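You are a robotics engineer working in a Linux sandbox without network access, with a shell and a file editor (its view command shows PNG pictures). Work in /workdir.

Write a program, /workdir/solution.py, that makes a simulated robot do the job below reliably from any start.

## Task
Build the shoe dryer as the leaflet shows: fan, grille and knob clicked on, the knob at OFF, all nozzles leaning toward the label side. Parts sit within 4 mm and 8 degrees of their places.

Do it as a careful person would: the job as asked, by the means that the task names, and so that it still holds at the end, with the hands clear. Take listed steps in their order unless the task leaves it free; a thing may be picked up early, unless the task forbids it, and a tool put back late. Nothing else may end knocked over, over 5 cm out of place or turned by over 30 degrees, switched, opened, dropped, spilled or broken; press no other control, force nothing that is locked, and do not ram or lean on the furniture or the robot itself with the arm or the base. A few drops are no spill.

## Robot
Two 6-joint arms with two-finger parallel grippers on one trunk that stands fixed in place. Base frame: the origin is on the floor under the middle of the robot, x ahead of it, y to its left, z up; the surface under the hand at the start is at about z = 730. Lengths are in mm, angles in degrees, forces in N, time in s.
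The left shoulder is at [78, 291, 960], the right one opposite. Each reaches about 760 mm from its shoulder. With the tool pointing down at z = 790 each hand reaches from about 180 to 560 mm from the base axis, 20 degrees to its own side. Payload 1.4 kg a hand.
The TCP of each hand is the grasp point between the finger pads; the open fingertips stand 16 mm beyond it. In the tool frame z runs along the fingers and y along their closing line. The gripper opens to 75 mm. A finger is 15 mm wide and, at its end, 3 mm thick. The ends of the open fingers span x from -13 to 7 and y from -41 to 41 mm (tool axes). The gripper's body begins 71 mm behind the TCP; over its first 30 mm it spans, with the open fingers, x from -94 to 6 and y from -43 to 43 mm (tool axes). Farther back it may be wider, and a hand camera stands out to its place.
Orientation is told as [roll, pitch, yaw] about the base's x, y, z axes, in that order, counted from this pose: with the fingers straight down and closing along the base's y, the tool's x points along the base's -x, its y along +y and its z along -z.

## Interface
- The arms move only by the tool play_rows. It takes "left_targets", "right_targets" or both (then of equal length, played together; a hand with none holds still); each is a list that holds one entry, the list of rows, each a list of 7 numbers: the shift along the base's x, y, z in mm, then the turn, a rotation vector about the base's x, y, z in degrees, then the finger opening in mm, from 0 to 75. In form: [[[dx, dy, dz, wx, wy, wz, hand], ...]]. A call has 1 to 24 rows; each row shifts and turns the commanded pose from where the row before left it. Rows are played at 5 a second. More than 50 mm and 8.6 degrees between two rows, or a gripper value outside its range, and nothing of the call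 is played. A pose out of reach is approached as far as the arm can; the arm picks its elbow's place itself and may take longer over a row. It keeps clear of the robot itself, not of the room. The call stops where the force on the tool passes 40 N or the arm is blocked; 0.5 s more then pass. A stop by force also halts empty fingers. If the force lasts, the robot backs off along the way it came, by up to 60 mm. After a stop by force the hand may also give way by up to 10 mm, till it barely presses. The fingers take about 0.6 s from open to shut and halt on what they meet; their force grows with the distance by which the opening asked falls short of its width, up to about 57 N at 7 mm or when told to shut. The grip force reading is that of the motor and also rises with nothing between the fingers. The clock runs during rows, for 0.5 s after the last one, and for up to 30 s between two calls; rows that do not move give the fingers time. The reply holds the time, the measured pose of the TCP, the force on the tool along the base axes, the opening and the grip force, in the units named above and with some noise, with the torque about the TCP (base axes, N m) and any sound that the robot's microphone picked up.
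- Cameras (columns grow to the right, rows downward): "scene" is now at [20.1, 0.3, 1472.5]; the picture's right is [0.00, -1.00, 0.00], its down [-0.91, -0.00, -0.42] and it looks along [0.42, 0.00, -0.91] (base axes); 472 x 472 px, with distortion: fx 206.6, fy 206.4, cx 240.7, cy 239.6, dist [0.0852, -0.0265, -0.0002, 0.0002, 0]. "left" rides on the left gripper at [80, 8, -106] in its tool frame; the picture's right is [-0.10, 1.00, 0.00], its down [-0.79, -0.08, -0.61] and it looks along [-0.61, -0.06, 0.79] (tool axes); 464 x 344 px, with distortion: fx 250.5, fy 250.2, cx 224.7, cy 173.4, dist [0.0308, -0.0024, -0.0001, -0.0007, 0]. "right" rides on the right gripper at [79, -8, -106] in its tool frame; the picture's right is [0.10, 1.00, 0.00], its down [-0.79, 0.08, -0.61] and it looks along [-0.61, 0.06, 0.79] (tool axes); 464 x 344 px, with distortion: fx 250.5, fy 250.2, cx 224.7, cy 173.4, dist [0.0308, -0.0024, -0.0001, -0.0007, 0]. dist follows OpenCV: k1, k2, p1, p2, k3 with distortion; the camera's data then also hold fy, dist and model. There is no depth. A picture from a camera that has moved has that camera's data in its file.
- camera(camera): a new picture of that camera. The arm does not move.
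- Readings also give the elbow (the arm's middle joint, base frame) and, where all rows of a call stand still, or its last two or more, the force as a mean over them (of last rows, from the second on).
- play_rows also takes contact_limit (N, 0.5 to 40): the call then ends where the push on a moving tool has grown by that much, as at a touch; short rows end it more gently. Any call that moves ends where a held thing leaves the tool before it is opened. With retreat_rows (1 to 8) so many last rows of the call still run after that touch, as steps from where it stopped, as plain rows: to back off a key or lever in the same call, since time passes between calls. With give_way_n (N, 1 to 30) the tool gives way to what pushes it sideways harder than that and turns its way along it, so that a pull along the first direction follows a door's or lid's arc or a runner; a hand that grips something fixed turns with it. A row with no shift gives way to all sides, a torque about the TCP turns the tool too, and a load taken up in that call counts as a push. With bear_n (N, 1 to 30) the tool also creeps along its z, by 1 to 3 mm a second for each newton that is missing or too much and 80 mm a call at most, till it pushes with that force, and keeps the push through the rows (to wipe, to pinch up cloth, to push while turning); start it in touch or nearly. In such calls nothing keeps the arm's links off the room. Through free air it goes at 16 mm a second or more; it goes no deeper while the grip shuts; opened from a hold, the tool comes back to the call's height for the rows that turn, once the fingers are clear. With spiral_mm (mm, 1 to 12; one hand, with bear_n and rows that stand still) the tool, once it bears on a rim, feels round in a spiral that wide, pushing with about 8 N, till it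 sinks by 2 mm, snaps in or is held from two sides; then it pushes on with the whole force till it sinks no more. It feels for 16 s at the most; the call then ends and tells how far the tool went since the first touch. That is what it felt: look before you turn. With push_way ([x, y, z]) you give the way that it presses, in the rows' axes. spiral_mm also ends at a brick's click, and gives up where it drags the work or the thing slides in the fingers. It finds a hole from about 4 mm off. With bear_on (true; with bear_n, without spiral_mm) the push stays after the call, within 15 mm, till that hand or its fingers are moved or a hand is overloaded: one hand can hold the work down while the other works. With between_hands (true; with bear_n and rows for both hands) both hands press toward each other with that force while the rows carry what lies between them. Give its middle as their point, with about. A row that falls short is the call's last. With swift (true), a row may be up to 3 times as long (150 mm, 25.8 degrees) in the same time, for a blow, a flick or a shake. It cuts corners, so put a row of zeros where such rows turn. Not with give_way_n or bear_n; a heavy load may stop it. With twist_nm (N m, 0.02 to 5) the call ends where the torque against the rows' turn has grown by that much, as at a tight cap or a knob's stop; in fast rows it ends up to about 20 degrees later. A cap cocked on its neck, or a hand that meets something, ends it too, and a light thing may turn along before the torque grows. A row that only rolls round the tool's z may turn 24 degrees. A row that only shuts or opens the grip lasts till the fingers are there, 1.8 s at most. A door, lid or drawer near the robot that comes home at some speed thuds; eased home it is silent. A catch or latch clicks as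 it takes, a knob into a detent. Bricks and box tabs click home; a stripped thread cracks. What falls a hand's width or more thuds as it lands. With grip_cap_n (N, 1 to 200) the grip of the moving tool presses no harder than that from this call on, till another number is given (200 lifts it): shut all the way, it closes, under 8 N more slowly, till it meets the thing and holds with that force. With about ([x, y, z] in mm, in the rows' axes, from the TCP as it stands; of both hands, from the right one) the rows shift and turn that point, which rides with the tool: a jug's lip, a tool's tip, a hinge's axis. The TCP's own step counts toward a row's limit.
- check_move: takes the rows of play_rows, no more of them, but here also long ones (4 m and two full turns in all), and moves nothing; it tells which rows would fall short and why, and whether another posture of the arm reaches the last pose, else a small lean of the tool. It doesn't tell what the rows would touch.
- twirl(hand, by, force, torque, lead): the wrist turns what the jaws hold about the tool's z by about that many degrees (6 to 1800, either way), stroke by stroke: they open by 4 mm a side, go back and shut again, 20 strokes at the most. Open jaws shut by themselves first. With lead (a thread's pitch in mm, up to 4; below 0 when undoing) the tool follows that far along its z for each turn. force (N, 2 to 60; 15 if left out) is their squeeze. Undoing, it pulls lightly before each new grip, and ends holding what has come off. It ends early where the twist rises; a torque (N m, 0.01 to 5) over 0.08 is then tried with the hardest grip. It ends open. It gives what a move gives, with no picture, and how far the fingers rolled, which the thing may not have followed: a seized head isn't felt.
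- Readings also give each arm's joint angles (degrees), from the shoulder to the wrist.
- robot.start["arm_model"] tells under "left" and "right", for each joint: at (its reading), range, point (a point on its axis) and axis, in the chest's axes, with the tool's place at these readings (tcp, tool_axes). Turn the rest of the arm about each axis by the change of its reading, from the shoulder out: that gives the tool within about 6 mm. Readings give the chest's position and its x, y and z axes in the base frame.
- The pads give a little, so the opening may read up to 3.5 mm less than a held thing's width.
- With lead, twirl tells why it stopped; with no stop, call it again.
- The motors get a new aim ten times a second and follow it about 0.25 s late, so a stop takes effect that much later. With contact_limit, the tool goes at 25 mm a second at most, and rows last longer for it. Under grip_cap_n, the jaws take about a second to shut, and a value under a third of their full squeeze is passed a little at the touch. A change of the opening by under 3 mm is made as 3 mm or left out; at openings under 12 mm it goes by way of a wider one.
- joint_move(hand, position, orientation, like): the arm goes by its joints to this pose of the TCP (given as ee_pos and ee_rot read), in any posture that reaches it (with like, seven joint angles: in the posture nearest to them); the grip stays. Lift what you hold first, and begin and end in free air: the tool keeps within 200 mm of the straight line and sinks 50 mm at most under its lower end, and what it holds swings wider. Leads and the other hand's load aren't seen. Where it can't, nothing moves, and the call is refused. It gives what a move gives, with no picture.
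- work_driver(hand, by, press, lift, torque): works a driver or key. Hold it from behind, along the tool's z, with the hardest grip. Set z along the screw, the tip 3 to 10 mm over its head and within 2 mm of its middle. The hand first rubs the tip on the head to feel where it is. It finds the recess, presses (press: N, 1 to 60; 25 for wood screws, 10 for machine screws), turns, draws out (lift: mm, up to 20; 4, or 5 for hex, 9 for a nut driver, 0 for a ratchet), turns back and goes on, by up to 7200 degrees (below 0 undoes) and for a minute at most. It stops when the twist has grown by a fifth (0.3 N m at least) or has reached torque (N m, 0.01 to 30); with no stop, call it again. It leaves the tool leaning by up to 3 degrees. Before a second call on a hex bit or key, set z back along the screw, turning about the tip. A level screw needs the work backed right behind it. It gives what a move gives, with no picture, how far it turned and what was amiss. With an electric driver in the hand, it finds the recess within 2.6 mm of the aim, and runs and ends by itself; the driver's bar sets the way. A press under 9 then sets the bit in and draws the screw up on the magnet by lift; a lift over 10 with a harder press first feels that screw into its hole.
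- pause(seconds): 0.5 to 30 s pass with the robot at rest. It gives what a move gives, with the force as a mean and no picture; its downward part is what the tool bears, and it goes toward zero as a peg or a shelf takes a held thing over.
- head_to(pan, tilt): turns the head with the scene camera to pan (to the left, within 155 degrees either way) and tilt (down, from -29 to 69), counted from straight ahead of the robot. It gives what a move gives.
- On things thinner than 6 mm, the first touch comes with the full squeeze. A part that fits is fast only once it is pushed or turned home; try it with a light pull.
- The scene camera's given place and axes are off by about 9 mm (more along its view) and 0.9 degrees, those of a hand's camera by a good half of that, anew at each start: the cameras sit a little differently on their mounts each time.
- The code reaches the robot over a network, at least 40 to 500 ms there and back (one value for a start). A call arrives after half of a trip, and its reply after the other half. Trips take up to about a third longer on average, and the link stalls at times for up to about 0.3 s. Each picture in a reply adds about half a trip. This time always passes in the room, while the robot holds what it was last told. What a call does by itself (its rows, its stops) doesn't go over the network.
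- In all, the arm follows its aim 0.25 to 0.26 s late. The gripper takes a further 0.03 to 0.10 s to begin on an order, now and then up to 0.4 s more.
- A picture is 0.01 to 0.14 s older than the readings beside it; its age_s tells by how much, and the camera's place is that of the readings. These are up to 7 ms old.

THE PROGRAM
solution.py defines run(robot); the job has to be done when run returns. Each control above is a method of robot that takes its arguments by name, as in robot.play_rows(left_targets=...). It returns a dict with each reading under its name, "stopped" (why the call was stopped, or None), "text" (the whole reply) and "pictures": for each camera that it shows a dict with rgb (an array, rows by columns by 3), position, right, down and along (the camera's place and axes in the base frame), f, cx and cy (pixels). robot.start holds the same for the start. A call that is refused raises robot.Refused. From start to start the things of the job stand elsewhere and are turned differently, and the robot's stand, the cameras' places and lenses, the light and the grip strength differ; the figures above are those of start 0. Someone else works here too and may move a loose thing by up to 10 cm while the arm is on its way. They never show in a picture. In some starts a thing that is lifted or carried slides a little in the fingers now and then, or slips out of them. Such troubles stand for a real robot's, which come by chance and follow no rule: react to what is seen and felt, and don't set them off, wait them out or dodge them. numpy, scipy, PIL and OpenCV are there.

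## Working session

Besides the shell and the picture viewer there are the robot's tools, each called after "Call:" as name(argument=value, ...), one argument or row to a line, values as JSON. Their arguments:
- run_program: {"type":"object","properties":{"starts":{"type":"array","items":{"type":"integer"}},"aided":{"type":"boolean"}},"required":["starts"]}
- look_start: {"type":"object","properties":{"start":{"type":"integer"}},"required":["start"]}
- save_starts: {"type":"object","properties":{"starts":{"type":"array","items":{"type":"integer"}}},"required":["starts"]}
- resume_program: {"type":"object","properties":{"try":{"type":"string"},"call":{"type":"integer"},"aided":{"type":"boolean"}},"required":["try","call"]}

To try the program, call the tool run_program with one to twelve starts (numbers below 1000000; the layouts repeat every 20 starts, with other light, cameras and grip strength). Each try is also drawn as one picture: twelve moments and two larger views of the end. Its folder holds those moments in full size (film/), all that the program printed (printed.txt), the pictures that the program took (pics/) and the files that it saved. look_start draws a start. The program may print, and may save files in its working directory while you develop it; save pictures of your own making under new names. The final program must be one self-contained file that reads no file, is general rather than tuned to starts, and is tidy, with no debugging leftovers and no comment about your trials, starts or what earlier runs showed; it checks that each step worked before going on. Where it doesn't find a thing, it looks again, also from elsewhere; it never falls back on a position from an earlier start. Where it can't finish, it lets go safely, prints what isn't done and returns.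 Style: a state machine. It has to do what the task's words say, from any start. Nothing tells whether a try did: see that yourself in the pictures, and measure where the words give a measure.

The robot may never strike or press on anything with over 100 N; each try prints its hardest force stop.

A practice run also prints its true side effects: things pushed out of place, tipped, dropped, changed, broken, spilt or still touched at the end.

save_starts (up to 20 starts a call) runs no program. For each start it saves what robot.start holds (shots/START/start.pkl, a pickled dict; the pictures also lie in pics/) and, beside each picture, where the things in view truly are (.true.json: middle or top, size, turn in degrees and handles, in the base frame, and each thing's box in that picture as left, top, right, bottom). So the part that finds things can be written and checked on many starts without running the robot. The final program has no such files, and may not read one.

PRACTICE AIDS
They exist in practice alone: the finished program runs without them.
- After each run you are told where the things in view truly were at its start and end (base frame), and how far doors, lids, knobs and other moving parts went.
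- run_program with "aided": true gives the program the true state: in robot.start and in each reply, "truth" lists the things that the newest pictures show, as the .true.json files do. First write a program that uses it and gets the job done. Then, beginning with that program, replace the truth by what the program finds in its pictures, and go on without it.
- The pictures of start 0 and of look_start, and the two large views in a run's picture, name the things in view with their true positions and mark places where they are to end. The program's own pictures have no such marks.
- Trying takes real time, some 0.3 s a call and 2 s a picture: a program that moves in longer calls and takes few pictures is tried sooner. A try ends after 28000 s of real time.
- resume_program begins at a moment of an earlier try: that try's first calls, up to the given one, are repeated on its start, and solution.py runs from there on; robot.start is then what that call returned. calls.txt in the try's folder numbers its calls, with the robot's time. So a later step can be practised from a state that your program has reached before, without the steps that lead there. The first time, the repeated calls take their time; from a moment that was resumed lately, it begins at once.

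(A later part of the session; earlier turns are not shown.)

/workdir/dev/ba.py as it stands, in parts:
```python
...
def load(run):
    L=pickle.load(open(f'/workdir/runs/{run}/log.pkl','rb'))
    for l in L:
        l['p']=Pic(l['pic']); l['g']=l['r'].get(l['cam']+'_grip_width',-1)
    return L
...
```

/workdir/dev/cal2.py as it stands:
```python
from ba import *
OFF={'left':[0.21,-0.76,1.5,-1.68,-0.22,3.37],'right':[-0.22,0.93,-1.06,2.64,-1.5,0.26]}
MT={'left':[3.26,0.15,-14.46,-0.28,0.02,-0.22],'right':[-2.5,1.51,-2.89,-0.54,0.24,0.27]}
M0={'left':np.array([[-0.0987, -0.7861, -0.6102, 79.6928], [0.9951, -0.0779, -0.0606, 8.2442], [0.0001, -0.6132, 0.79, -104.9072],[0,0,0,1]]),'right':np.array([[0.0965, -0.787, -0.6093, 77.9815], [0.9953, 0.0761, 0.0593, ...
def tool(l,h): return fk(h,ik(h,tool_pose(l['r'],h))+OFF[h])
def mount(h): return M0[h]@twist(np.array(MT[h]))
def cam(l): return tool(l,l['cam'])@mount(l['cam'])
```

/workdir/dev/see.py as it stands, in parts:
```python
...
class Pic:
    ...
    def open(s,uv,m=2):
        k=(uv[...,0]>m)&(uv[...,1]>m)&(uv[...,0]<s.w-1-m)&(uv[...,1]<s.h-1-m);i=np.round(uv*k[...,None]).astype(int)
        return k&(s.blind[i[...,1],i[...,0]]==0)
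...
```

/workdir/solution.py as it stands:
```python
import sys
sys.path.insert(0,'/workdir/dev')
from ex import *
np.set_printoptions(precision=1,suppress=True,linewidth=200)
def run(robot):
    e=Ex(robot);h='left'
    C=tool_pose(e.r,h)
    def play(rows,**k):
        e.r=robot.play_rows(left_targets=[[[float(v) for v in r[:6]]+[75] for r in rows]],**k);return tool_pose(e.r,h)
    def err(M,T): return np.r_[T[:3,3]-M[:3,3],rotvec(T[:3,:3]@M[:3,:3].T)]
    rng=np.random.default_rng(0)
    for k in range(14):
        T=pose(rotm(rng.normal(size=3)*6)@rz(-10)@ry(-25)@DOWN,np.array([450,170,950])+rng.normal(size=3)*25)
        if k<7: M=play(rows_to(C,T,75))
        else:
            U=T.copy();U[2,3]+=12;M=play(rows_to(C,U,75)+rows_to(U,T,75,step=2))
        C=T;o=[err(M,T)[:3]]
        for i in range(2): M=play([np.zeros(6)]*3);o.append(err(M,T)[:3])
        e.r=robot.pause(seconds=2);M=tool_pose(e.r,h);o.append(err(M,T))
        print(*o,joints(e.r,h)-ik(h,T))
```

```bash
cd /workdir; cat build.py; cat src/a_geometry.py; cat src/b_mesh.py
```

```text
import glob,sys,re
def source(dev=True,upto='z'):
    out=[]
    for f in sorted(glob.glob('/workdir/src/*.py')):
        if f.split('/')[-1][0]>upto: continue
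        s=open(f).read()
        if not dev:
            s=re.sub(r'(?ms)^[ ]*# DEV\{.*?# DEV\}\n','',s)
            s=''.join(l for l in s.splitlines(True) if not l.rstrip().endswith('# DEV'))
        out.append(s.rstrip('\n')+'\n')
    return '\n\n'.join(out)
if __name__=='__main__':
    open('/workdir/dev/lib.py','w').write(source(True))
    if 'final' in sys.argv: open('/workdir/solution.py','w').write(source(False))
    elif 'dev' in sys.argv: open('/workdir/solution.py','w').write(source(True))
"""Builds the shoe dryer in the order of its leaflet.

Both arms are first calibrated against their own fingers, the dryer base and the work board. Parts
are found by fitting their shapes to the pictures, regripped on the table where no single grip can
bring them home, lined up by sight and pressed in by feel. Lengths are in mm, angles in degrees.
"""
import enum
import functools
import itertools

import cv2
import numpy as np
from scipy import ndimage
from scipy.interpolate import CubicSpline
from scipy.spatial import ConvexHull, Delaunay
from scipy.spatial.transform import Rotation

# ---------------------------------------------------------------- rigid geometry

UP = np.array([0.0, 0.0, 1.0])


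def rotm(vector):
    return Rotation.from_rotvec(np.radians(vector)).as_matrix()


def rotvec(matrix):
    return np.degrees(Rotation.from_matrix(matrix).as_rotvec())


def axis_turn(axis, angle):
    """Rotation matrices about a coordinate axis, for one angle or an array of them."""
    angle = np.radians(angle)
    i, j = (axis + 1) % 3, (axis + 2) % 3
    R = np.zeros(np.shape(angle) + (3, 3))
    R[..., axis, axis] = 1
    R[..., i, i] = R[..., j, j] = np.cos(angle)
    R[..., j, i] = np.sin(angle)
    R[..., i, j] = -R[..., j, i]
    return R


rx, ry, rz = (functools.partial(axis_turn, axis) for axis in range(3))


def pose(R=np.eye(3), p=(0.0, 0.0, 0.0)):
    T = np.zeros(np.broadcast_shapes(np.shape(R)[:-2], np.shape(p)[:-1]) + (4, 4))
    T[..., :3, :3], T[..., :3, 3], T[..., 3, 3] = R, p, 1
    return T


def inv(T):
    R = np.swapaxes(T[..., :3, :3], -1, -2)
    return pose(R, -(R @ T[..., :3, 3:])[..., 0])


def move(T, points):
    """Applies one pose to any array of points, or a stack of poses to a list of points."""
    if T.ndim == 2:
        return np.asarray(points) @ T[:3, :3].T + T[:3, 3]
    return np.asarray(points) @ np.swapaxes(T[..., :3, :3], -1, -2) + T[..., None, :3, 3]


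def shifted(T, by):
    return pose(T[..., :3, :3], T[..., :3, 3] + by)


def twist(x):
    x = np.asarray(x, float)
    return pose(rotm(x[..., 3:]), x[..., :3])


def untwist(T):
    return np.concatenate([T[..., :3, 3], rotvec(T[..., :3, :3])], -1)


def step_between(A, B):
    """Shift and turn, in the outer axes, that take pose A to pose B."""
    turn = rotvec(B[..., :3, :3] @ np.swapaxes(A[..., :3, :3], -1, -2))
    return np.concatenate([B[..., :3, 3] - A[..., :3, 3], turn], -1)


def stepped(T, step):
    step = np.asarray(step, float)
    return pose(rotm(step[..., 3:]) @ T[..., :3, :3], T[..., :3, 3] + step[..., :3])


def norm(v):
    return np.linalg.norm(v, axis=-1)


def unit(v):
    return v / (norm(v)[..., None] + 1e-12)


def dot(a, b):
    return np.einsum("...i,...i->...", a, b)


def angle_between(a, b):
    return np.degrees(np.arccos(np.clip(dot(unit(a), unit(b)), -1, 1)))


def turn_onto(a, b):
    """The shortest rotation that takes direction a to direction b."""
    return rotm(unit(np.cross(a, b) + 1e-9) * angle_between(a, b))


def heading(v):
    return np.degrees(np.arctan2(v[..., 1], v[..., 0]))


# ---------------------------------------------------------------- arm kinematics
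# Joints: heading, shoulder, elbow, wrist pitch, wrist swing, tool roll.

SIDE = {"left": 1.0, "right": -1.0}
OTHER = {"left": "right", "right": "left"}
TOOL_DOWN = np.diag([-1.0, 1.0, -1.0])
UPPER_ARM = np.array([0.0, 0.0, 264.0])
FOREARM = np.array([245.0, 0.0, 60.0])
WRIST = np.array([0.0, 0.0, -74.0])
TOOL = np.array([44.0, 0.0, 166.3])
JOINT_LOW = np.array([-110.0, -60.0, 27.0, -88.0, -88.0, -118.0])
JOINT_HIGH = np.array([110.0, 118.0, 170.0, 88.0, 88.0, 118.0])


def arm_root(side):
    return np.array([60.0, 300.0 * SIDE[side], 960.0])


def arm_chain(side, q):
    """The tool's pose, the joints' places from shoulder to wrist, and the wrist swing's axis."""
    q = np.moveaxis(np.asarray(q, float), -1, 0)
    plane = rz(q[0])
    shoulder = arm_root(side) + 20 * plane[..., 0]
    elbow = shoulder + plane @ ry(q[1]) @ UPPER_ARM
    pitch = elbow + plane @ ry(q[1] + q[2] - 90) @ FOREARM
    link = plane @ ry(q[1] + q[2] + q[3] - 180)
    swing = pitch + link @ WRIST
    R = link @ rx(q[4]) @ rz(q[5]) @ TOOL_DOWN
    return pose(R, swing + R @ TOOL), (shoulder, elbow, pitch, swing), link[..., 0]


def forward(side, q):
    return arm_chain(side, q)[0]


def inverse(side, T):
    """Joint angles for tool poses; a pose out of reach gives a straight elbow."""
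    R = T[..., :3, :3]
    swing = T[..., :3, 3] - R @ TOOL - arm_root(side)
    plane = heading(swing)
    local = rz(-plane) @ R @ TOOL_DOWN
    pitch = np.degrees(np.arctan2(local[..., 0, 2], local[..., 2, 2]))
    drop = ry(pitch) @ WRIST
    out = np.hypot(swing[..., 0], swing[..., 1]) - 20 - drop[..., 0]
    up = swing[..., 2] - drop[..., 2]
    a, b = UPPER_ARM[2], norm(FOREARM)
    bend = np.arccos(np.clip((out ** 2 + up ** 2 - a * a - b * b) / (2 * a * b), -1, 1))
    shoulder = np.degrees(np.arctan2(out, up) - np.arctan2(b * np.sin(bend), a + b * np.cos(bend)))
    elbow = np.degrees(bend + np.arctan2(FOREARM[2], FOREARM[0]))
    side_tilt = np.degrees(np.arcsin(np.clip(-local[..., 1, 2], -1, 1)))
    roll = np.degrees(np.arctan2(local[..., 1, 0], local[..., 1, 1]))
    return np.stack([plane, shoulder, elbow, pitch + 180 - shoulder - elbow, side_tilt, roll], -1)


def joint_room(q):
    """Degrees left to the nearest joint limit."""
    return np.minimum(q - JOINT_LOW, JOINT_HIGH - q).min(-1)


def read_pose(reply, side):
    roll, pitch, yaw = reply[side + "_ee_rot"]
    return pose(rz(yaw) @ ry(pitch) @ rx(roll) @ TOOL_DOWN, reply[side + "_ee_pos"])
# ---------------------------------------------------------------- meshes


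def oval(a, b, z, x=0.0, y=0.0, count=36):
    t = np.arange(count) * 2 * np.pi / count
    return np.c_[x + a * np.cos(t), y + b * np.sin(t), np.full(count, float(z))]


def rounded(a, b, radius, z, x=0.0, y=0.0, count=7):
    t = np.linspace(0, np.pi / 2, count)
    corners = [np.c_[sx * (a - radius) + radius * np.cos(t + k * np.pi / 2),
                     sy * (b - radius) + radius * np.sin(t + k * np.pi / 2)]
               for k, (sx, sy) in enumerate([(1, 1), (-1, 1), (-1, -1), (1, -1)])]
    return np.c_[np.vstack(corners) + [x, y], np.full(4 * count, float(z))]


def box(xs, ys, zs):
    return np.array(list(itertools.product(xs, ys, zs)), float)


def loft(rings):
    """Triangles between successive rings; they face outward where the rings rise."""
    A, B = np.array(rings[:-1]), np.array(rings[1:])
    A1, B1 = np.roll(A, -1, 1), np.roll(B, -1, 1)
    return np.concatenate([np.stack([A, A1, B1], 2), np.stack([A, B1, B], 2)]).reshape(-1, 3, 3)


def solid(rings):
    first, last = (np.broadcast_to(ring.mean(0), ring.shape) for ring in (rings[0], rings[-1]))
    return loft([first, *rings, last])


def turned(profile):
    return loft([oval(radius, radius, z) for radius, z in profile])


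def plate(outer, holes):
    """A level face between a convex outline and convex holes."""
    points = np.vstack([outer, *holes])
    owner = np.concatenate([np.full(len(ring), i) for i, ring in enumerate([outer, *holes])])
    faces = Delaunay(points[:, :2]).simplices
    low, high = owner[faces].min(1), owner[faces].max(1)
    return points[faces[(low == 0) | (low != high)]]


class Mesh:
    """A triangle surface of one colour, which can tell its visible edges."""

    def __init__(self, colour, *patches):
        self.colour = colour
        tris = np.concatenate(patches)
        normals = np.cross(tris[:, 1] - tris[:, 0], tris[:, 2] - tris[:, 0])
        self.keep = norm(normals) > 1e-7
        self.tris, self.normals = tris[self.keep], unit(normals[self.keep])
        corners = self.tris.reshape(-1, 3)
        _, self.first, faces = np.unique(np.round(corners, 4) + 0.0, axis=0, return_index=True, return_inverse=True)
        self.verts = corners[self.first]
        faces = faces.reshape(-1, 3)
        edges = np.sort(np.stack([faces, np.roll(faces, -1, 1)], 2).reshape(-1, 2), 1)
        order = np.lexsort(edges.T)
        shared = np.flatnonzero((edges[order][1:] == edges[order][:-1]).all(1))
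        self.edges = edges[order][shared]
        self.sides = np.c_[order[shared], order[shared + 1]] // 3
        self.sharp = dot(*self.normals[self.sides.T]) < 0.5
        self.centre = (self.verts.min(0) + self.verts.max(0)) / 2
        self.radius = norm(self.verts - self.centre).max()

    def hides(self, eye, points, slack=2.0):
        """Which points lie behind the surface as seen from the eye."""
        rays, to_centre = points - eye, self.centre - eye
        length = norm(rays)
        near = np.flatnonzero(norm(np.cross(rays, to_centre)) < self.radius * length)
        hidden = np.zeros(len(points), bool)
        if len(near):
            tris = self.tris[dot(self.normals, eye - self.tris[:, 0]) > 1e-3] - eye
            dual = np.cross(np.roll(tris, -1, 1), np.roll(tris, -2, 1))
            dual = (dual / dot(dual[:, 0], tris[:, 0])[:, None, None]).astype(np.float32)
            a, b, c = (rays[near].astype(np.float32) @ dual[:, k].T for k in range(3))
            limit = (length / (length - slack))[near, None]
            hidden[near] = ((np.minimum(np.minimum(a, b), c) >= 0) & (a + b + c > limit)).any(1)
        return hidden

    def outline(self, eye, step):
        """Points on the visible edges, step radians apart; their normals; which are silhouette."""
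        front = (dot(self.normals, eye - self.tris[:, 0]) > 0)[self.sides]
        rim = front[:, 0] != front[:, 1]
        chosen = np.flatnonzero(rim | (self.sharp & front.all(1)))
        A, B = self.verts[self.edges[chosen].T]
        across = np.cross(unit(A - eye), unit(B - eye))
        ends = np.cumsum(norm(across))
        marks = np.arange(step / 2, ends[-1], step)
        i = np.searchsorted(ends, marks)
        share = ((ends[i] - marks) / norm(across)[i])[:, None]
        points, normals = A[i] * share + B[i] * (1 - share), unit(across[i])
        normals *= np.sign(dot(normals, self.normals[self.sides[chosen[i]]].sum(1)))[:, None]
        seen = ~self.hides(eye, points + 0.25 * normals)
        self.last = self.edges[chosen[i]][seen], share[seen]  # DEV
        return points[seen], normals[seen], rim[chosen[i]][seen]
```

```bash
cd /workdir; cat src/d_vision.py; cat dev/t2.py dev/t5.py dev/t6.py
```

```text
# ---------------------------------------------------------------- pictures and shape fitting


def ramp(value, low, high):
    return np.clip((value - low) / (high - low), 0, 1)


class Picture:
    """One camera picture with its lens model, its pose T and the pixels that the robot covers."""

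    def __init__(self, camera, data, opening=None):
        self.camera, self.opening = camera, opening
        self.raw = np.asarray(data["rgb"])[..., :3]
        self.image = cv2.GaussianBlur(self.raw.astype(np.float32), (0, 0), 0.7)
        self.height, self.width = self.raw.shape[:2]
        self.focal = np.array([data["f"], data.get("fy", data["f"])], float)
        self.middle = np.array([data["cx"], data["cy"]], float)
        self.lens = np.array(data.get("dist", np.zeros(5)), float)
        u, _, v = np.linalg.svd(np.c_[data["right"], data["down"], data["along"]])
        self.told = self.T = pose(u @ v, data["position"])
        self.blind = np.zeros((self.height, self.width), np.uint8)
        self.tones = {}

    def pixel(self, points):
        """Projects points given in the camera's frame."""
        flat = points[..., :2] / np.maximum(points[..., 2:], 1.0)
        x, y = flat[..., 0], flat[..., 1]
        k1, k2, p1, p2 = self.lens[:4]
        r = np.minimum(x * x + y * y, 2.6)
        gain = 1 + k1 * r + k2 * r * r
        bent = np.stack([x * gain + 2 * p1 * x * y + p2 * (r + 2 * x * x),
                         y * gain + p1 * (r + 2 * y * y) + 2 * p2 * x * y], -1)
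        return bent * self.focal + self.middle

    def project(self, points):
        return self.pixel(move(inv(self.T), points))

    def on_level(self, uv, z):
        """Where the rays through pixels meet the level plane at height z."""
        uv = np.asarray(uv, float)
        ray = np.concatenate([(uv - self.middle) / self.focal, np.ones(uv.shape[:-1] + (1,))], -1) * 100
        for _ in range(6):
            ray[..., :2] += (uv - self.pixel(ray)) / self.focal * 90
        ray = ray @ self.T[:3, :3].T
        return self.T[:3, 3] + ray * ((z - self.T[2, 3]) / np.minimum(ray[..., 2:], -1.0))

    @staticmethod
    def sample(image, uv):
        return cv2.remap(image, uv.astype(np.float32), None, cv2.INTER_LINEAR, borderMode=cv2.BORDER_REPLICATE)

    def sees(self, uv, border=2):
        inside = ((uv > border) & (uv < [self.width - 1 - border, self.height - 1 - border])).all(-1)
        index = np.round(uv * inside[..., None]).astype(int)
        return inside & (self.blind[index[..., 1], index[..., 0]] == 0)

    def cover(self, T, pieces, grow=0):
        """Mask of convex pieces whose frame has the pose T in the camera."""
        mask = np.zeros_like(self.blind)
        for piece in pieces:
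            points = move(T, piece)
            points = points[points[:, 2] > 5]
            if len(points) > 2:
                uv = np.clip(self.pixel(points), -4000, 4000)
                cv2.fillConvexPoly(mask, cv2.convexHull(np.round(uv * 8).astype(np.int32)), 1, shift=3)
        return cv2.dilate(mask, np.ones((2 * grow + 1,) * 2, np.uint8)) if grow else mask

    def find_edges(self, uv, normals, rim, reach, colour):
        """Offset along each normal to the likeliest edge, and that edge's strength."""
        offsets = np.arange(-np.ceil(reach) - 2, np.ceil(reach) + 2.1, 0.5)
        line = uv[:, None] + normals[:, None] * offsets[:, None]
        along = (normals[:, ::-1] * [1, -1])[:, None]
        colours = sum(self.sample(self.image, line + k * along) for k in (-1, 0, 1)) / 3
        slope = norm(colours[:, 2:] - colours[:, :-2])
        before, here, after = slope[:, 2:-4], slope[:, 3:-3], slope[:, 4:-2]
        offsets = offsets[4:-4]
        score = (here >= before) & (here > after) & self.sees(line[:, 4:-4])
        score = score * np.sqrt(here) * np.exp(-0.5 * (offsets / (0.6 * reach)) ** 2)
        fitting = np.ones_like(score)
        if colour in self.tones:
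            tone = self.sample(self.tones[colour], line)
            fitting = np.where(rim[:, None], ramp(tone[:, :-8] - tone[:, 8:], -0.1, 0.3), 1)
        rows, best = np.arange(len(uv)), (score * fitting).argmax(1)
        before, here, after = before[rows, best], here[rows, best], after[rows, best]
        offset = offsets[best] + 0.25 * (before - after) / np.minimum(before - 2 * here + after, -1e-3)
        return offset, here * fitting[rows, best] * (score[rows, best] > 0)


class Match:
    """The edges of meshes, posed at T in a picture's camera, paired with edges of the picture."""

    def __init__(self, picture, meshes, T, reach, others=(), select=None, spacing=3.0):
        self.picture = picture
        eye, rows = inv(T)[:3, 3], []
        for mesh in meshes:
            points, normals, rim = mesh.outline(eye, spacing / picture.focal[0])
            in_camera = move(T, points)
            uv = picture.pixel(in_camera)
            use = picture.sees(uv) & (in_camera[:, 2] > 20)
            if select is not None:
                use &= select(points, rim)
            for other, place in [*others, *((m, T) for m in meshes if m is not mesh)]:
                back = inv(place)
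                use[use] = ~other.hides(back[:3, 3], move(back, in_camera[use]))
            self.last = mesh.last[0][use], mesh.last[1][use]  # DEV
            if use.any():
                uv, rim = uv[use], rim[use]
                across = unit(picture.pixel(move(T, points[use] + 0.3 * normals[use])) - uv)
                offset, strength = picture.find_edges(uv, across, rim, reach, mesh.colour)
                rows.append(np.c_[points[use], across, uv + across * offset[:, None], ramp(strength, 3, 13), rim])
        table = np.vstack(rows) if rows else np.zeros((0, 9))
        self.points, self.across, self.found = table[:, :3], table[:, 3:5], table[:, 5:7]
        self.weight, self.rim = table[:, 7], table[:, 8] > 0

    def miss(self, T):
        return dot(self.across, self.picture.pixel(move(T, self.points)) - self.found)

    def slopes(self, T):
        """How each miss changes with a small twist of the meshes' frame."""
        points = move(T, self.points)
        pull = self.across * self.picture.focal / points[:, 2:]
        pull = np.c_[pull, -dot(pull, points[:, :2]) / points[:, 2]] @ T[:3, :3]
        return np.c_[pull, np.radians(np.cross(self.points, pull))]

    def hits(self, T, within=1.0):
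        """How well each silhouette point lies on an edge of the picture."""
        return (ramp(self.weight, 0, 0.3) * (abs(self.miss(T)) < within))[self.rim]


class Fit:
    """Refines the pose of meshes against the edges of one or more views.

    A view is (picture, pose of the outer frame in its camera, other meshes posed in that camera,
    slack), where slack is how far that camera's place may be off. The doubt is a covariance of
    twists of the meshes' own frame about the prior pose.
    """

    def __init__(self, views, meshes, start, doubt, reaches, prior=None, select=None):
        self.T, prior = start, start if prior is None else prior
        stiffness = np.linalg.inv(doubt)
        slips = np.zeros((len(views), 3))
        for reach in reaches:
            matches = [Match(picture, meshes, shifted(frame @ self.T, slip), reach, others, select)
                       for (picture, frame, others, _), slip in zip(views, slips)]
            for sharpen in (3, 5, 8):
                self._improve(views, matches, slips, max(0.4, reach / sharpen), prior, stiffness)
        self.hits = [match.hits(shifted(view[1] @ self.T, slip)) for view, match, slip in zip(views, matches, slips)]
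        self.count = sum(map(len, self.hits))
        self.quality = sum(map(np.sum, self.hits)) / max(self.count, 1)
        self.doubt = np.linalg.inv(self.information + stiffness)

    def _improve(self, views, matches, slips, sigma, prior, stiffness):
        self.information, gradient, couplings = np.zeros((6, 6)), np.zeros(6), []
        for (_, frame, _, slack), match, slip in zip(views, matches, slips):
            T = shifted(frame @ self.T, slip)
            miss, slopes = match.miss(T), match.slopes(T)
            weight = match.weight / (1 + (miss / sigma) ** 2) ** 1.5 / (2 * sigma) ** 2
            slopes = np.c_[slopes, slopes[:, :3] @ T[:3, :3].T]
            H, g = slopes.T @ (slopes * weight[:, None]), slopes.T @ (weight * miss)
            give = np.linalg.inv(H[6:, 6:] + np.eye(3) / slack ** 2)
            own = give @ (g[6:] + slip / slack ** 2)
            self.information += H[:6, :6] - H[:6, 6:] @ give @ H[6:, :6]
            gradient += g[:6] - H[:6, 6:] @ own
            couplings.append((own, give @ H[6:, :6]))
        step = -np.linalg.solve(self.information + stiffness, gradient + stiffness @ untwist(inv(prior) @ self.T))
        self.T = self.T @ twist(step)
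        for slip, (own, coupling) in zip(slips, couplings):
            slip -= own + coupling @ step


def spread(*sigmas):
    return np.diag(np.array(sigmas, float) ** 2)


def outline_scores(picture, meshes, T, poses, blur=2.5):
    """For poses near T: how steeply each mesh's colour falls off across its silhouette."""
    scores = []
    for mesh in meshes:
        points, normals, rim = mesh.outline(inv(T)[:3, 3], 7 / picture.focal[0])
        use = rim & (move(T, points)[:, 2] > 20)
        points, normals = points[use], normals[use]
        if len(points):
            across = unit(picture.pixel(move(T, points + 0.3 * normals)) - picture.pixel(move(T, points)))
            tone = cv2.GaussianBlur(picture.tones[mesh.colour], (0, 0), blur)
            slope = np.dstack([cv2.Sobel(tone, cv2.CV_32F, 1, 0), cv2.Sobel(tone, cv2.CV_32F, 0, 1)]) * blur / 8
            slope[picture.blind > 0] = 0
            found = cv2.remap(slope, picture.pixel(move(poses, points)).astype(np.float32), None, cv2.INTER_LINEAR)
            scores.append(np.tanh(-dot(found, across) / 0.12).sum(1))
    return sum(scores, np.zeros(len(poses)))


def search_pose(picture, meshes, T, doubt, rng, rounds=3, count=1500):
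    """The pose about T, within the doubt, whose silhouette suits the picture best."""
    best, scale = np.zeros((1, 6)), 1.0
    for _ in range(rounds):
        noise = rng.multivariate_normal(np.zeros(6), doubt, count, method="eigh")
        tries = np.vstack([best, best[rng.integers(len(best), size=count)] + scale * noise])
        scores = outline_scores(picture, meshes, T, T @ twist(tries), 1.5 + 2.5 * scale)
        best, scale = tries[np.argsort(-scores)[:12]], scale * 0.4
    return T @ twist(best[0])
from ba import *
def base(p):
    h=p['h'];A,B,r,c,e=p['A'],p['B'],p['r'],p['c'],p['dr'];rr=lambda i,z:rounded(A-i,B-i,r-i,z)
    top=rr(c+e,h);T=[loft([rr(p['fi'],0),rr(p['fi'],p['fh']),rr(0,p['fh']),rr(e,h-p['cz']),top])]
    holes=[]
    for s in '01':
        for k in 'ls':
            a,b,d,w=[p[k+v] for v in 'abdw'];x,y=p[k+'x'+s],p[k+'y'+s]
            R=[oval(a,b,h,x,y),oval(a,b,h-d,x,y),oval(a-w,b-w,h-d,x,y),oval(a-w,b-w,h-d-.1,x,y)]
            holes.append(R[0]);T.append(loft(R))
    C=lambda r,z:oval(r,r,z,p['wx'],p['wy'])
    R=[C(p['wo'],h),C(p['wo'],h+p['wh']),C(p['wi'],h+p['wh']),C(p['wi'],h-40)];holes.append(R[0]);T.append(loft(R))
    C=lambda r,z:oval(r,r,z,p['kx'],p['ky'],16)
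    T.append(loft([C(p['kr'],h),C(p['kr'],h+p['kh']),C(0,h+p['kh'])]))
    return T+[plate(top,holes)]
if __name__=='__main__':
    par=dict(h=60,A=140,B=85,r=22,c=3,cz=3,dr=1,fi=1,fh=4,la=22,lb=17,lx0=-55,ly0=42,lx1=55,ly1=42,ld=20,lw=2.4,sa=17,sb=13.4,sx0=-108,sy0=-42,sx1=108,sy1=-42,sd=20,sw=2.4,wx=-33.5,wy=-40.5,wo=25.5,wi=22.7,wh=4,kx=44.5,ky=-44,kr=3,kh=11)
    L=load('006_start2');crude_masks(L);B=pose(rz(73),[449,84,740]);mesh=Mesh(base(par))
    obs=[];idx=[]
    for i,l in enumerate(L):
        if l.get('tgt')==[449,84,800]:
            p=l['p'];T=inv(p.T)@B
            if l['cam']=='left': T=T@twist(np.array([-4,-3,0,0,0,-4.]))
            T,H,M=fit(p,mesh,T,(30,25,20,16,12,8,6,4,3,2.5,2))
            q=np.mean(abs(M['r'][M['w']>0])<1)
            if q>.7: obs.append([p,T]);idx.append(i)
    print(len(obs))
    free=[k for k in par if k not in('A','B')]
    mesh=shape_ba(base,par,free,obs,16,reach=2.5)
    pickle.dump((par,{i:o[1] for i,o in zip(idx,obs)}),open('base2.pkl','wb'))
    mont([draw(o[0],[(mesh,o[1])],2) for o in obs[3:43:10]],2)
from cal2 import *
ZS=['0','1','2','3','4']
def finger(p,s):
    R=[]
    for k in ZS:
        z,xf,xb,yi,yo,yb=[p[v+k] for v in ('z','xf','xb','yi','yo','yb')]
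        R.append(np.array([[xf,yi,z],[xf,yo,z],[xb,yo,z],[xb,yb,z]]))
    t=solid(R[::-1]);return t if s>0 else (t*[1,-1,1])[:,::-1]
def fingers(p,g): return [finger(p,s)+[0,s*g/2,0] for s in (1,-1)]
par=dict(z0=16,xf0=6.5,xb0=-4,yi0=0,yo0=1.8,yb0=0, z1=-5,xf1=6.5,xb1=-25,yi1=0,yo1=7,yb1=0, z2=-20,xf2=6.5,xb2=-42,yi2=.8,yo2=13,yb2=.8, z3=-42,xf3=6.5,xb3=-80,yi3=2,yo3=21.5,yb3=2, z4=-55,xf4=6.5,xb4=-94,yi4=3,yo4=23,yb4=3)
if __name__=='__main__':
    rng=np.random.default_rng(0);G=[]
    def add(h,S,M):
        for p,g in S: p.blind[:]=0
        X=rng.normal(size=(3000,6))*[7,6,8,.3,.3,.3];Ts=inv(M)@twists(X)
        sc=sum(rough(p,Mesh(fingers(par,g)),inv(M),Ts,-np.log(p.img[...,0]+10),cap=.03) for p,g in S[:6])
        T=Ts[sc.argmax()];G.append(dict(h=h,S=S,M=M,T=T))
    for s in range(20):
        d=pickle.load(open(f'/workdir/shots/{s}/start.pkl','rb'))
        for h in SIDE:
            p=Pic(d['pictures'][h]);add(h,[(p,d[h+'_grip_width'])],inv(tool_pose(d,h))@p.told)
    L=load('006_start2')
    add('left',[(l['p'],l['g']) for l in L[35:41]+L[25:31]],M0['left']);add('right',[(l['p'],l['g']) for l in L[93:99]+L[77:80]],M0['right'])
    free=[k for k in par if k not in('z0','z2','z4','yi0','xf0')];n=len(free);p0=dict(par)
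    for it in range(16):
        N=n+6*len(G);H=np.zeros((N,N));b=np.zeros(N);H[:n,:n]+=np.eye(n)/2**2;b[:n]+=np.array([par[k]-p0[k] for k in free])/4;R=[]
        for i,o in enumerate(G):
            ix=np.r_[:n,n+6*i:n+6*i+6];W=1/np.array([5,5,5,.5,.5,.5])**2
            e=untwist(o['M']@o['T']);H[ix[n:],ix[n:]]+=W;b[ix[n:]]+=W*e
            for pic,g in o['S']:
                tr=fingers(par,g);mesh=Mesh(tr);D=[]
                for k in free:
                    q=dict(par);q[k]+=.01;D.append((np.concatenate(fingers(q,g))[mesh.keep].reshape(-1,3)[mesh.first]-mesh.verts)/.01)
                M=match(pic,mesh,o['T'],6 if it<6 else 3,step=3,inner=False)
                r=resid(pic,M,o['T']);J=jac(pic,M,o['T']);use=(M['P'][:,2]>-53)&(M['P'][:,0]>-50)&((M['P'][:,2]>-33)|(abs(M['P'][:,1])>g/2+10))
                Js=np.array([np.einsum('ij,ij->i',J[:,:3],d[M['E'][:,0]]*M['u']+d[M['E'][:,1]]*(1-M['u'])) for d in D]).T
                J=np.c_[Js,J];sg=2 if it<5 else .6;w=use*M['w']/(1+(r/sg)**2)**1.5
                H[np.ix_(ix,ix)]+=J.T@(J*w[:,None]);b[ix]+=J.T@(w*r);R.append(np.median(abs(r[use&(M['w']>.3)])))
        x=-np.linalg.solve(H,b)
        if it>1:
            for k,d in zip(free,x): par[k]+=d
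        for i,o in enumerate(G): o['T']=o['T']@twist(x[n+6*i:n+6*i+6])
    print(np.array(R));print({k:round(float(v),2) for k,v in par.items()})
    E=np.array([np.r_[inv(o['T'])[:3,3]-o['M'][:3,3],untwist(inv(o['M'])@inv(o['T']))[3:]] for o in G]);print(E.mean(0),E.std(0));print(E[[4,5,-2,-1]])
    pickle.dump(par,open('finger.pkl','wb'))
    mont([draw(o['S'][k][0],[(Mesh(fingers(par,o['S'][k][1])),o['T'])],2)[40:480,80:880] for o,k in ((G[-2],5),(G[-2],1),(G[-1],5),(G[30],0))],2)
from cal2 import *
L=load('006_start2');crude_masks(L);B=pose(rz(-90),[380,70,730])
def board(p):
    T=[solid([rounded(p['A'],p['B'],p['r'],p['z0'],4),rounded(p['A'],p['B'],p['r'],p['z1'],4)])]
    for s in (-1,1):
        for k in 'ls':
            x,y=s*p[k+'x'],p[k+'y'];R=[rounded(p[k+'A'],p[k+'B'],1,z,2)+[x,y,0] for z in (10,p['h'])]
            H=[oval(p[k+'a'],p[k+'b'],z,x,y,24) for z in (p['h'],14)]
            T+=[loft(R),loft(H),plate(R[1],H[:1])]
    return T
if __name__=='__main__':
    ims=[]
    for z in (28,10):
        x,y=np.meshgrid(np.arange(-450,450,.5),np.arange(180,-180,-.5));S=0;W=1e-9
        for l in L[1:]:
            if not l.get('masked'): continue
            p=l['p'];C=move(inv(cam(l))@B,np.dstack([x,y,x*0+z]));uv=p.px(C);w=((C[...,2]>50)*(np.hypot(C[...,0],C[...,1])<1.2*C[...,2])*p.open(uv)*(200/np.linalg.norm(C,axis=2))**4*((cam(l)[2,3]-740)/np.linalg.norm(C,axis=2))**6)[...,None]
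            S=S+w*p.at(p.rgb,uv);W=W+w
        im=np.clip((S/W)[...,::-1]*1.5,0,255).astype(np.uint8).copy()
        for a in range(-440,450,20):
            for b in range(-160,170,20): cv2.circle(im,(int((a+450)*2),int((180-b)*2)),1 if a%100 or b%100 else 3,(255,255,0),-1)
        ims.append(im[300:520] if z>20 else im)
    cv2.imwrite('/workdir/v/a.png',np.vstack(ims))
```

```bash
cd /workdir; cat dev/ex.py dev/ba.py dev/cal2.py dev/mont.py dev/t4.py; python3 -c "
import pickle
print(pickle.load(open('dev/base2.pkl','rb'))[0])
d=pickle.load(open('shots/0/start.pkl','rb'))
print(d.keys()); print(d['arm_model'])
"; ls shots/0/pics; cat shots/0/pics/000_scene.true.json | head -c 3000
```

```text
import pickle
from kin import *
np.set_printoptions(precision=1,suppress=True,linewidth=200)
LIM=np.array([[-170,145],[-86,116],[4,173],[-86,86],[-86,86],[-116,116]])
def ok(h,T):
    a=ik(h,T); return a is not None and a[2]>25 and np.all(a[1:]>LIM[1:,0]) and np.all(a[1:]<LIM[1:,1])
class Ex:
    def __init__(s,robot): s.robot=robot; s.r=robot.start; s.log=[]; s.g={'left':75,'right':75}
    def go(s,h,T,g=None,**kw):
        if not ok(h,T): print('not reachable',T[:3,3],ik(h,T)); return False
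        if g is not None: s.g[h]=g
        rows=rows_to(tool_pose(s.r,h),T,s.g[h])
        for i in range(0,len(rows),24):
            s.r=s.robot.play_rows(**{h+'_targets':[[list(map(float,x)) for x in rows[i:i+24]]]},**kw)
        M=tool_pose(s.r,h)
        if s.r['stopped'] or getattr(s,'verbose',0): print(s.r['time_s'],s.r['stopped'],'q',joints(s.r,h),'err',M[:3,3]-T[:3,3],rotvec(M[:3,:3]@T[:3,:3].T),'dq',joints(s.r,h)-ik(h,T))
        return True
    def snap(s,h):
        p=s.robot.camera(camera=h); s.log.append(dict(cam=h,pic=p['pictures'][h],r={k:v for k,v in s.r.items() if k!='pictures'},truth=p.get('truth'))); return p
    def save(s): pickle.dump(s.log,open('log.pkl','wb'))
def hull_pts():
    P=[]
    for z in np.linspace(16,-71,7):
        t=(16-z)/87
        for x in np.linspace(-13-81*t,7,2+int(4*t)):
            for y in (-41-35*t,-38,38,41+35*t): P.append((x,y,z))
    for z in (-75,-100,-130,-170,-210):
        for x in (-95,-45,6):
            for y in (-70,-35,0,35,70): P.append((x,y*(1 if z>-120 else .6),z))
    for x in (55,80,110):
        for y in (-30,0,30):
            for z in (-85,-110,-135): P.append((x,y,z))
    return np.array(P,float)
HP=hull_pts()
def clearance(T,things):
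    P=HP@T[:3,:3].T+T[:3,3]; d=P[:,2].min()-758
    for t in things:
        if 'board' in t['name']: continue
        c=np.array(t['centre']);s=np.array(t['size'])/2
        if t['tilt']>5: q=np.linalg.norm(P-c,axis=1)-s.max()*1.1; d=min(d,q.min()); continue
        q=abs((P-c)@rz(t['yaw']))-s
        d=min(d,(np.linalg.norm(np.maximum(q,0),axis=1)+np.minimum(q.max(1),0)).min())
    return d
def lerp(A,B,t): return pose(rotm(t*rotvec(B[:3,:3]@A[:3,:3].T))@A[:3,:3],A[:3,3]*(1-t)+B[:3,3]*t)
def free(h,A,B,things,m=14): return all(ok(h,lerp(A,B,t)) and clearance(lerp(A,B,t),things)>m for t in np.linspace(.05,1,20))
def know(e,truth):
    if not hasattr(e,'things'): e.things=[]
    for t in truth or []:
        e.things=[u for u in e.things if not (u['name']==t['name'] and np.linalg.norm(np.subtract(u['centre'],t['centre']))<30)]+[t]
def safe_go(e,h,T,g=None):
    A=tool_pose(e.r,h)
    if free(h,A,T,e.things): return e.go(h,T,g)
    rng=np.random.default_rng(0)
    for i in range(60):
        V=lerp(A,T,rng.uniform(0,1)); V=pose(rotm([0,rng.uniform(-30,0),0])@V[:3,:3],V[:3,3]+[rng.uniform(-80,20),rng.uniform(-40,40),rng.uniform(20,150)])
        if free(h,A,V,e.things) and free(h,V,T,e.things): e.go(h,V,g); return e.go(h,T,g)
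    return False
def views(e,h,tgt,n,dist,rng,hd=(-80,80),dip=(25,85),off=12,ro=30,g=None):
    k=0
    for i in range(4000):
        T=look(h,tgt,rng.uniform(*dist),rng.uniform(*hd),rng.uniform(*dip),rng.uniform(-ro,ro))
        c=T[:3,:3]@CAM[h][0]+T[:3,3]
        T=pose(np.eye(3),c)@pose(rotm(T[:3,1]*rng.uniform(-off*1.5,0)+T[:3,0]*rng.uniform(-off,off)*.5),[0,0,0])@pose(np.eye(3),-c)@T
        if ok(h,T) and clearance(T,e.things)>18 and T[0,3]>180 and safe_go(e,h,T,g):
            know(e,e.snap(h).get('truth')); e.log[-1]['tgt']=tgt; k+=1
            if k>=n: return
import pickle
from see import *; from mont import mont
np.set_printoptions(precision=2,suppress=True,linewidth=200)
def load(run):
    L=pickle.load(open(f'/workdir/runs/{run}/log.pkl','rb'))
    for l in L:
        l['p']=Pic(l['pic']); l['g']=l['r'].get(l['cam']+'_grip_width',-1)
    return L
def crude_masks(L):
    for h in ('left','right'):
        for g in (0,75):
            S=[l for l in L if l['cam']==h and abs(l['g']-g)<3]
            if len(S)<5: continue
            A=np.array([l['p'].img.max(2) for l in S]);m=(np.percentile(A,90,axis=0)<100)
            m=cv2.morphologyEx(m.astype(np.uint8),cv2.MORPH_OPEN,np.ones((3,3)))
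            n,lab,st,_=cv2.connectedComponentsWithStats(m);m=(lab==1+st[1:,4].argmax()).astype(np.uint8)
            for l in S: l['p'].blind=cv2.dilate(m,np.ones((7,7),np.uint8)); l['masked']=1
def shape_ba(build,par,free,obs,iters=8,reach=3,pose_prior=(5,5,5,2,2,2),crease=50,inner=True,shared=None,sig=3):
    "obs: list of [pic,T]; updates par and T in place"
    for it in range(iters):
        tris=build(par);mesh=Mesh(tris,crease);D=[]
        for k in free:
            q=dict(par);q[k]+=.01;D.append((np.concatenate(build(q))[mesh.keep].reshape(-1,3)[mesh.first]-mesh.verts)/.01)
        n=len(free);N=n+6*len(obs);H=np.zeros((N,N));g=np.zeros(N);H[:n,:n]+=np.eye(n)/sig**2;R=[]
        for i,(pic,T) in enumerate(obs):
            ix=np.r_[:n,n+6*i:n+6*i+6];H[ix[n:],ix[n:]]+=1/np.array(pose_prior)**2
            M=match(pic,mesh,T,reach,step=2,inner=inner)
            if M is None: continue
            r=resid(pic,M,T);J=jac(pic,M,T)
            Js=np.array([np.einsum('ij,ij->i',J[:,:3],d[M['E'][:,0]]*M['u']+d[M['E'][:,1]]*(1-M['u'])) for d in D]).T.reshape(len(r),n)
            J=np.c_[Js,J];sg=.5 if it>iters/2 else 1;w=M['w']/(1+(r/sg)**2)**1.5
            H[np.ix_(ix,ix)]+=J.T@(J*w[:,None]);g[ix]+=J.T@(w*r);R.append(abs(r[M['w']>.3]))
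        x=-np.linalg.solve(H,g)
        for k,d in zip(free,x): par[k]+=d
        for i,o in enumerate(obs): o[1]=o[1]@twist(x[n+6*i:n+6*i+6])
    sd=np.sqrt(np.diag(np.linalg.inv(H)))
    print('med',np.median(np.concatenate(R)).round(3),' '.join(f'{k}={par[k]:.2f}({s:.2f})' for k,s in zip(free,sd)))
    return Mesh(build(par),crease)
from ba import *
OFF={'left':[0.21,-0.76,1.5,-1.68,-0.22,3.37],'right':[-0.22,0.93,-1.06,2.64,-1.5,0.26]}
MT={'left':[3.26,0.15,-14.46,-0.28,0.02,-0.22],'right':[-2.5,1.51,-2.89,-0.54,0.24,0.27]}
M0={'left':np.array([[-0.0987, -0.7861, -0.6102, 79.6928], [0.9951, -0.0779, -0.0606, 8.2442], [0.0001, -0.6132, 0.79, -104.9072],[0,0,0,1]]),'right':np.array([[0.0965, -0.787, -0.6093, 77.9815], [0.9953, 0.0761, 0.0593, -6.5035], [-0.0003, -0.6122, 0.7907, -105.9359],[0,0,0,1]])}
def tool(l,h): return fk(h,ik(h,tool_pose(l['r'],h))+OFF[h])
def mount(h): return M0[h]@twist(np.array(MT[h]))
def cam(l): return tool(l,l['cam'])@mount(l['cam'])
import sys,cv2,glob,numpy as np
def mont(ims,cols,out='/workdir/v/a.png'):
    H=max(i.shape[0] for i in ims);W=max(i.shape[1] for i in ims)
    ims=[cv2.copyMakeBorder(i,0,H-i.shape[0],0,W-i.shape[1],cv2.BORDER_CONSTANT) for i in ims]
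    while len(ims)%cols: ims.append(ims[0]*0)
    cv2.imwrite(out,np.vstack([np.hstack(ims[i:i+cols]) for i in range(0,len(ims),cols)]))
if __name__=='__main__':
    d,sel,cols,sc=sys.argv[1],sys.argv[2],int(sys.argv[3]),float(sys.argv[4])
    f=sorted(x for x in glob.glob(d+'/pics/*.png') if '/000_' not in x)
    f=eval('f['+sel+']') if ':' in sel else [f[int(i)] for i in sel.split(',')]
    ims=[]
    for x in f:
        im=cv2.imread(x)
        if 'scene' not in x: im=cv2.rotate(im,cv2.ROTATE_180)
        im=cv2.resize(im,None,fx=sc,fy=sc,interpolation=cv2.INTER_CUBIC); cv2.putText(im,x.split('/')[-1][:-4],(3,im.shape[0]-5),0,.5,(0,255,255),1); ims.append(im)
    mont(ims,cols)
from ba import *
from scipy.optimize import least_squares
par,P=pickle.load(open('base2.pkl','rb'));L=load('006_start2')
def frames(h,a):
    Z=rz(a[0]);p0=np.array([60,300*SIDE[h],960.]);p1=p0+Z@[20,0,0];p2=p1+Z@ry(a[1])@[0,0,264];p3=p2+Z@ry(a[1]+a[2]-90)@[245,0,60]
    R3=Z@ry(a[1]+a[2]+a[3]-180);p4=p3+R3@[0,0,-74];R4=R3@rx(a[4]);R=R4@rz(a[5])@DOWN
    return [p0,p1,p2,p3,p4,p4],[np.array([0,0,1.]),Z[:,1],Z[:,1],Z[:,1],R3[:,0],R4[:,2]],R
def grav(h,a):
    p,ax,R=frames(h,a);ms=[(1,1.3,(p[1]+p[2])/2),(2,1.0,(p[2]+p[3])/2),(3,.45,(p[3]+p[4])/2),(4,.4,p[4]+R@[0,0,10]),(5,.7,p[4]+R@[10,0,80])]
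    return np.array([sum(m*9.81e-3*np.cross(c-p[j],[0,0,-1])@ax[j] for k,m,c in ms if k>=j) for j in range(6)])
if __name__=='__main__':
  for h in ('left','right'):
    I=[i for i in P if L[i]['cam']==h];Q=[ik(h,tool_pose(L[i]['r'],h)) for i in I];G=np.array([grav(h,q) for q in Q])
    mount=inv(fk(h,Q[0]))@L[I[0]]['p'].told;print(h,len(I),mount[:3].round(4).tolist())
    def res(x,use):
        B=pose(rz(73),[449,84,741.5])@twist(x[12:18]);r=[]
        for i,q,g in zip(I,Q,G):
            T=fk(h,q+x[:6]+use[0]*x[18:24]*g+use[1]*x[24:30]*np.tanh(g/.05))@mount@twist(x[6:12]);r.append(untwist(inv(T)@B@inv(P[i]))/[1,1,1,.25,.25,.25])
        return np.r_[np.ravel(r),x/np.r_[[3]*6,5,5,5,.6,.6,.6,.3,.3,.7,.01,.01,.3,[2]*12]]
    for use in ((0,0),(1,0),(1,1)):
        s=least_squares(res,np.zeros(30),args=(use,),loss='soft_l1');x=s.x;r=s.fun[:-30].reshape(-1,6)*[1,1,1,.25,.25,.25]
        print(use,'rms',r.std(0),'\n  off',x[:6],'mount',x[6:12],'base',x[12:18],'\n  sag',x[18:24],'lash',x[24:30])
    B=pose(rz(73),[449,84,741.5])@twist(x[12:18])
    if h=='left':
      for i,q,g in list(zip(I,Q,G))[:30]:
        print(i,q.round(0),g[1:],ik(h,B@inv(P[i])@inv(mount@twist(x[6:12])))-q)
{'h': np.float64(58.581247223671014), 'A': 140, 'B': 85, 'r': np.float64(22.666534169820174), 'c': np.float64(2.7114665744433624), 'cz': np.float64(4.072205784026296), 'dr': np.float64(-0.26557663265851716), 'fi': np.float64(0.0004898629324591214), 'fh': np.float64(7.387024602266782), 'la': np.float64(22.309506877060237), 'lb': np.float64(17.3222779681798), 'lx0': np.float64(-55.09788970928521), 'ly0': np.float64(45.07710468286954), 'lx1': np.float64(54.925403634138455), 'ly1': np.float64(45.08439520203701), 'ld': np.float64(19.86645771898523), 'lw': np.float64(1.8411119335902297), 'sa': np.float64(17.27402906767531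), 'sb': np.float64(13.752749412759453), 'sx0': np.float64(-108.04358332391186), 'sy0': np.float64(-39.88399840506632), 'sx1': np.float64(107.99519152942105), 'sy1': np.float64(-40.00762529617204), 'sd': np.float64(20.7766109668014), 'sw': np.float64(2.4213976763499145), 'wx': np.float64(-32.15047268359445), 'wy': np.float64(-37.890993173517536), 'wo': np.float64(25.49187329270854), 'wi': np.float64(22.962042556441236), 'wh': np.float64(4.7861958138102025), 'kx': np.float64(43.90650145361476), 'ky': np.float64(-42.02507590668369), 'kr': np.float64(2.9733289513186447), 'kh': np.float64(9.474960985762293)}
dict_keys(['stopped', 'text', 'time_s', 'left_ee_pos', 'left_ee_rot', 'left_ft_force', 'left_moment', 'left_grip_width', 'left_finger_force', 'left_joint angles', 'left_elbow', 'right_ee_pos', 'right_ee_rot', 'right_ft_force', 'right_moment', 'right_grip_width', 'right_finger_force', 'right_joint angles', 'right_elbow', 'chest position', 'chest axes', 'head pan, tilt', 'pictures', 'arm_model'])
{'left': {'at': [27.41, 9.28, 0.0, 94.47, 76.09, 90.23, 27.33], 'range': [[-148.0, 173.0], [-88.0, 118.0], [0.0, 0.0], [2.0, 175.0], [-88.0, 88.0], [2.0, 178.0], [-118.0, 118.0]], 'point': [[60.0, 300.0, -40.9], [77.7, 290.8, 0.0], [77.7, 290.8, 0.0], [115.6, 271.2, 260.5], [339.5, 155.0, 260.6], [374.7, 136.8, 186.7], [339.8, 155.1, 151.3]], 'axis': [[0.0, 0.0, -1.0], [0.4603, 0.8877, 0.0], [0.0, 0.0, 0.0], [0.4603, 0.8877, 0.0], [0.4603, 0.8877, 0.0], [0.8877, -0.4603, 0.0028], [-0.0043, -0.0023, 1.0]], 'slides': [False, False, False, False, False, False, False], 'tcp': [296.4, 155.4, 20.1], 'tool_axes': [[-1.0, 0.0013, -0.0043], [0.0013, 1.0, 0.0023], [0.0043, 0.0023, -1.0]]}, 'right': {'at': [-28.28, 4.8, 0.0, 100.24, 74.53, 90.64, -28.09], 'range': [[-148.0, 173.0], [-88.0, 118.0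], [0.0, 0.0], [2.0, 175.0], [-88.0, 88.0], [2.0, 178.0], [-118.0, 118.0]], 'point': [[60.0, -300.0, -40.9], [77.6, -309.5, 0.0], [77.6, -309.5, 0.0], [97.1, -319.9, 263.1], [319.2, -439.4, 257.4], [354.4, -458.4, 183.7], [319.7, -440.1, 148.1]], 'axis': [[0.0, 0.0, 1.0], [0.4737, 0.8807, 0.0], [0.0, 0.0, 0.0], [0.4737, 0.8807, 0.0], [0.4737, 0.8807, 0.0], [-0.8806, 0.4737, -0.0073], [0.0011, -0.0134, -0.9999]], 'slides': [False, False, False, False, False, False, False], 'tcp': [275.8, -441.7, 17.1], 'tool_axes': [[-1.0, 0.0033, -0.0012], [0.0033, 0.9999, -0.0133], [0.0011, -0.0134, -0.9999]]}}
000_left.json
000_left.png
000_left.true.json
000_right.json
000_right.png
000_right.true.json
000_scene.json
000_scene.png
000_scene.true.json
{"time_s": 0.0, "things": [{"name": "white dryer base", "centre": [485.0, 70.0, 775.0], "size": [280.0, 170.0, 71.0], "yaw": -90.0, "tilt": 0, "foot_top_z": [740.0, 811.0], "box": [185, 188, 258, 232]}, {"name": "blue air filter", "centre": [329.0, 187.0, 747.0], "size": [45.0, 45.0, 15.0], "yaw": 31.0, "tilt": 0, "foot_top_z": [740.0, 755.0], "box": [186, 241, 198, 253]}, {"name": "short air tube", "centre": [584.0, 349.0, 777.0], "size": [33.0, 26.0, 75.0], "yaw": 21.0, "tilt": 0, "foot_top_z": [740.0, 815.0], "box": [150, 180, 159, 195]}, {"name": "small orange nozzle", "centre": [466.0, 314.0, 751.0], "size": [34.0, 47.0, 62.0], "yaw": 99.0, "tilt": 66, "foot_top_z": [717.0, 785.0]}, {"name": "short air tube", "centre": [515.0, -158.0, 777.0], "size": [33.0, 26.0, 75.0], "yaw": -166.0, "tilt": 0, "foot_top_z": [740.0, 815.0], "box": [274, 194, 283, 211]}, {"name": "small orange nozzle", "centre": [456.0, -195.0, 771.0], "size": [34.0, 47.0, 62.0], "yaw": 33.0, "tilt": 0, "foot_top_z": [740.0, 802.0], "box": [282, 207, 296, 222]}, {"name":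 "large orange nozzle", "centre": [405.0, 446.0, 780.0], "size": [44.0, 67.0, 80.0], "yaw": 26.0, "tilt": 0, "foot_top_z": [740.0, 820.0], "box": [115, 215, 128, 236]}, {"name": "long air tube", "centre": [335.0, -451.0, 747.0], "size": [42.0, 33.0, 130.0], "yaw": 174.0, "tilt": 90, "foot_top_z": [724.0, 771.0], "box": [339, 238, 380, 252]}, {"name": "large orange nozzle", "centre": [439.0, -402.0, 744.0], "size": [44.0, 67.0, 80.0], "yaw": 0.0, "tilt": 62, "foot_top_z": [696.0, 792.0], "box": [327, 216, 351, 227]}, {"name": "black fan rotor", "centre": [293.0, 305.0, 754.0], "size": [38.0, 38.0, 29.0], "yaw": 167.0, "tilt": 0, "foot_top_z": [740.0, 769.0], "box": [153, 251, 165, 262]}, {"name": "grey fan grille", "centre": [261.0, -37.0, 747.0], "size": [57.0, 57.0, 19.0], "yaw": 94.0, "tilt": 17, "foot_top_z": [729.0, 765.0], "box": [242, 256, 258, 271]}, {"name": "black timer knob", "centre": [333.0, -117.0, 748.0], "size": [27.0, 27.0, 17.0], "yaw": -92.0, "tilt": 0, "foot_top_z": [740.0, 757.0], "box": [267, 242, 274, 250]}, {"name": "brown work board", "centre": [430.0, 70.0, 744.0], "size": [840.0, 320.0, 28.0], "yaw": -90.0, "tilt": 0, "foot_top_z": [730.0, 758.0], "box": [108, 192, 333, 264]}]}
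```

View /workdir/start0/pics/000_scene.png

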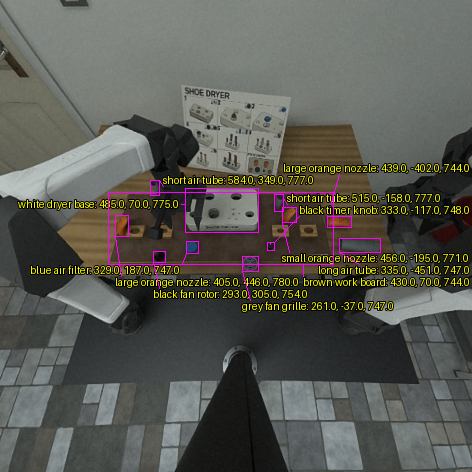

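```bash
cd /workdir; python3 dev/mont.py runs/006_start2 41,43,46,47,49,51,53,55,57,59,62,65 4 1.0
```

```text
(no output)
```

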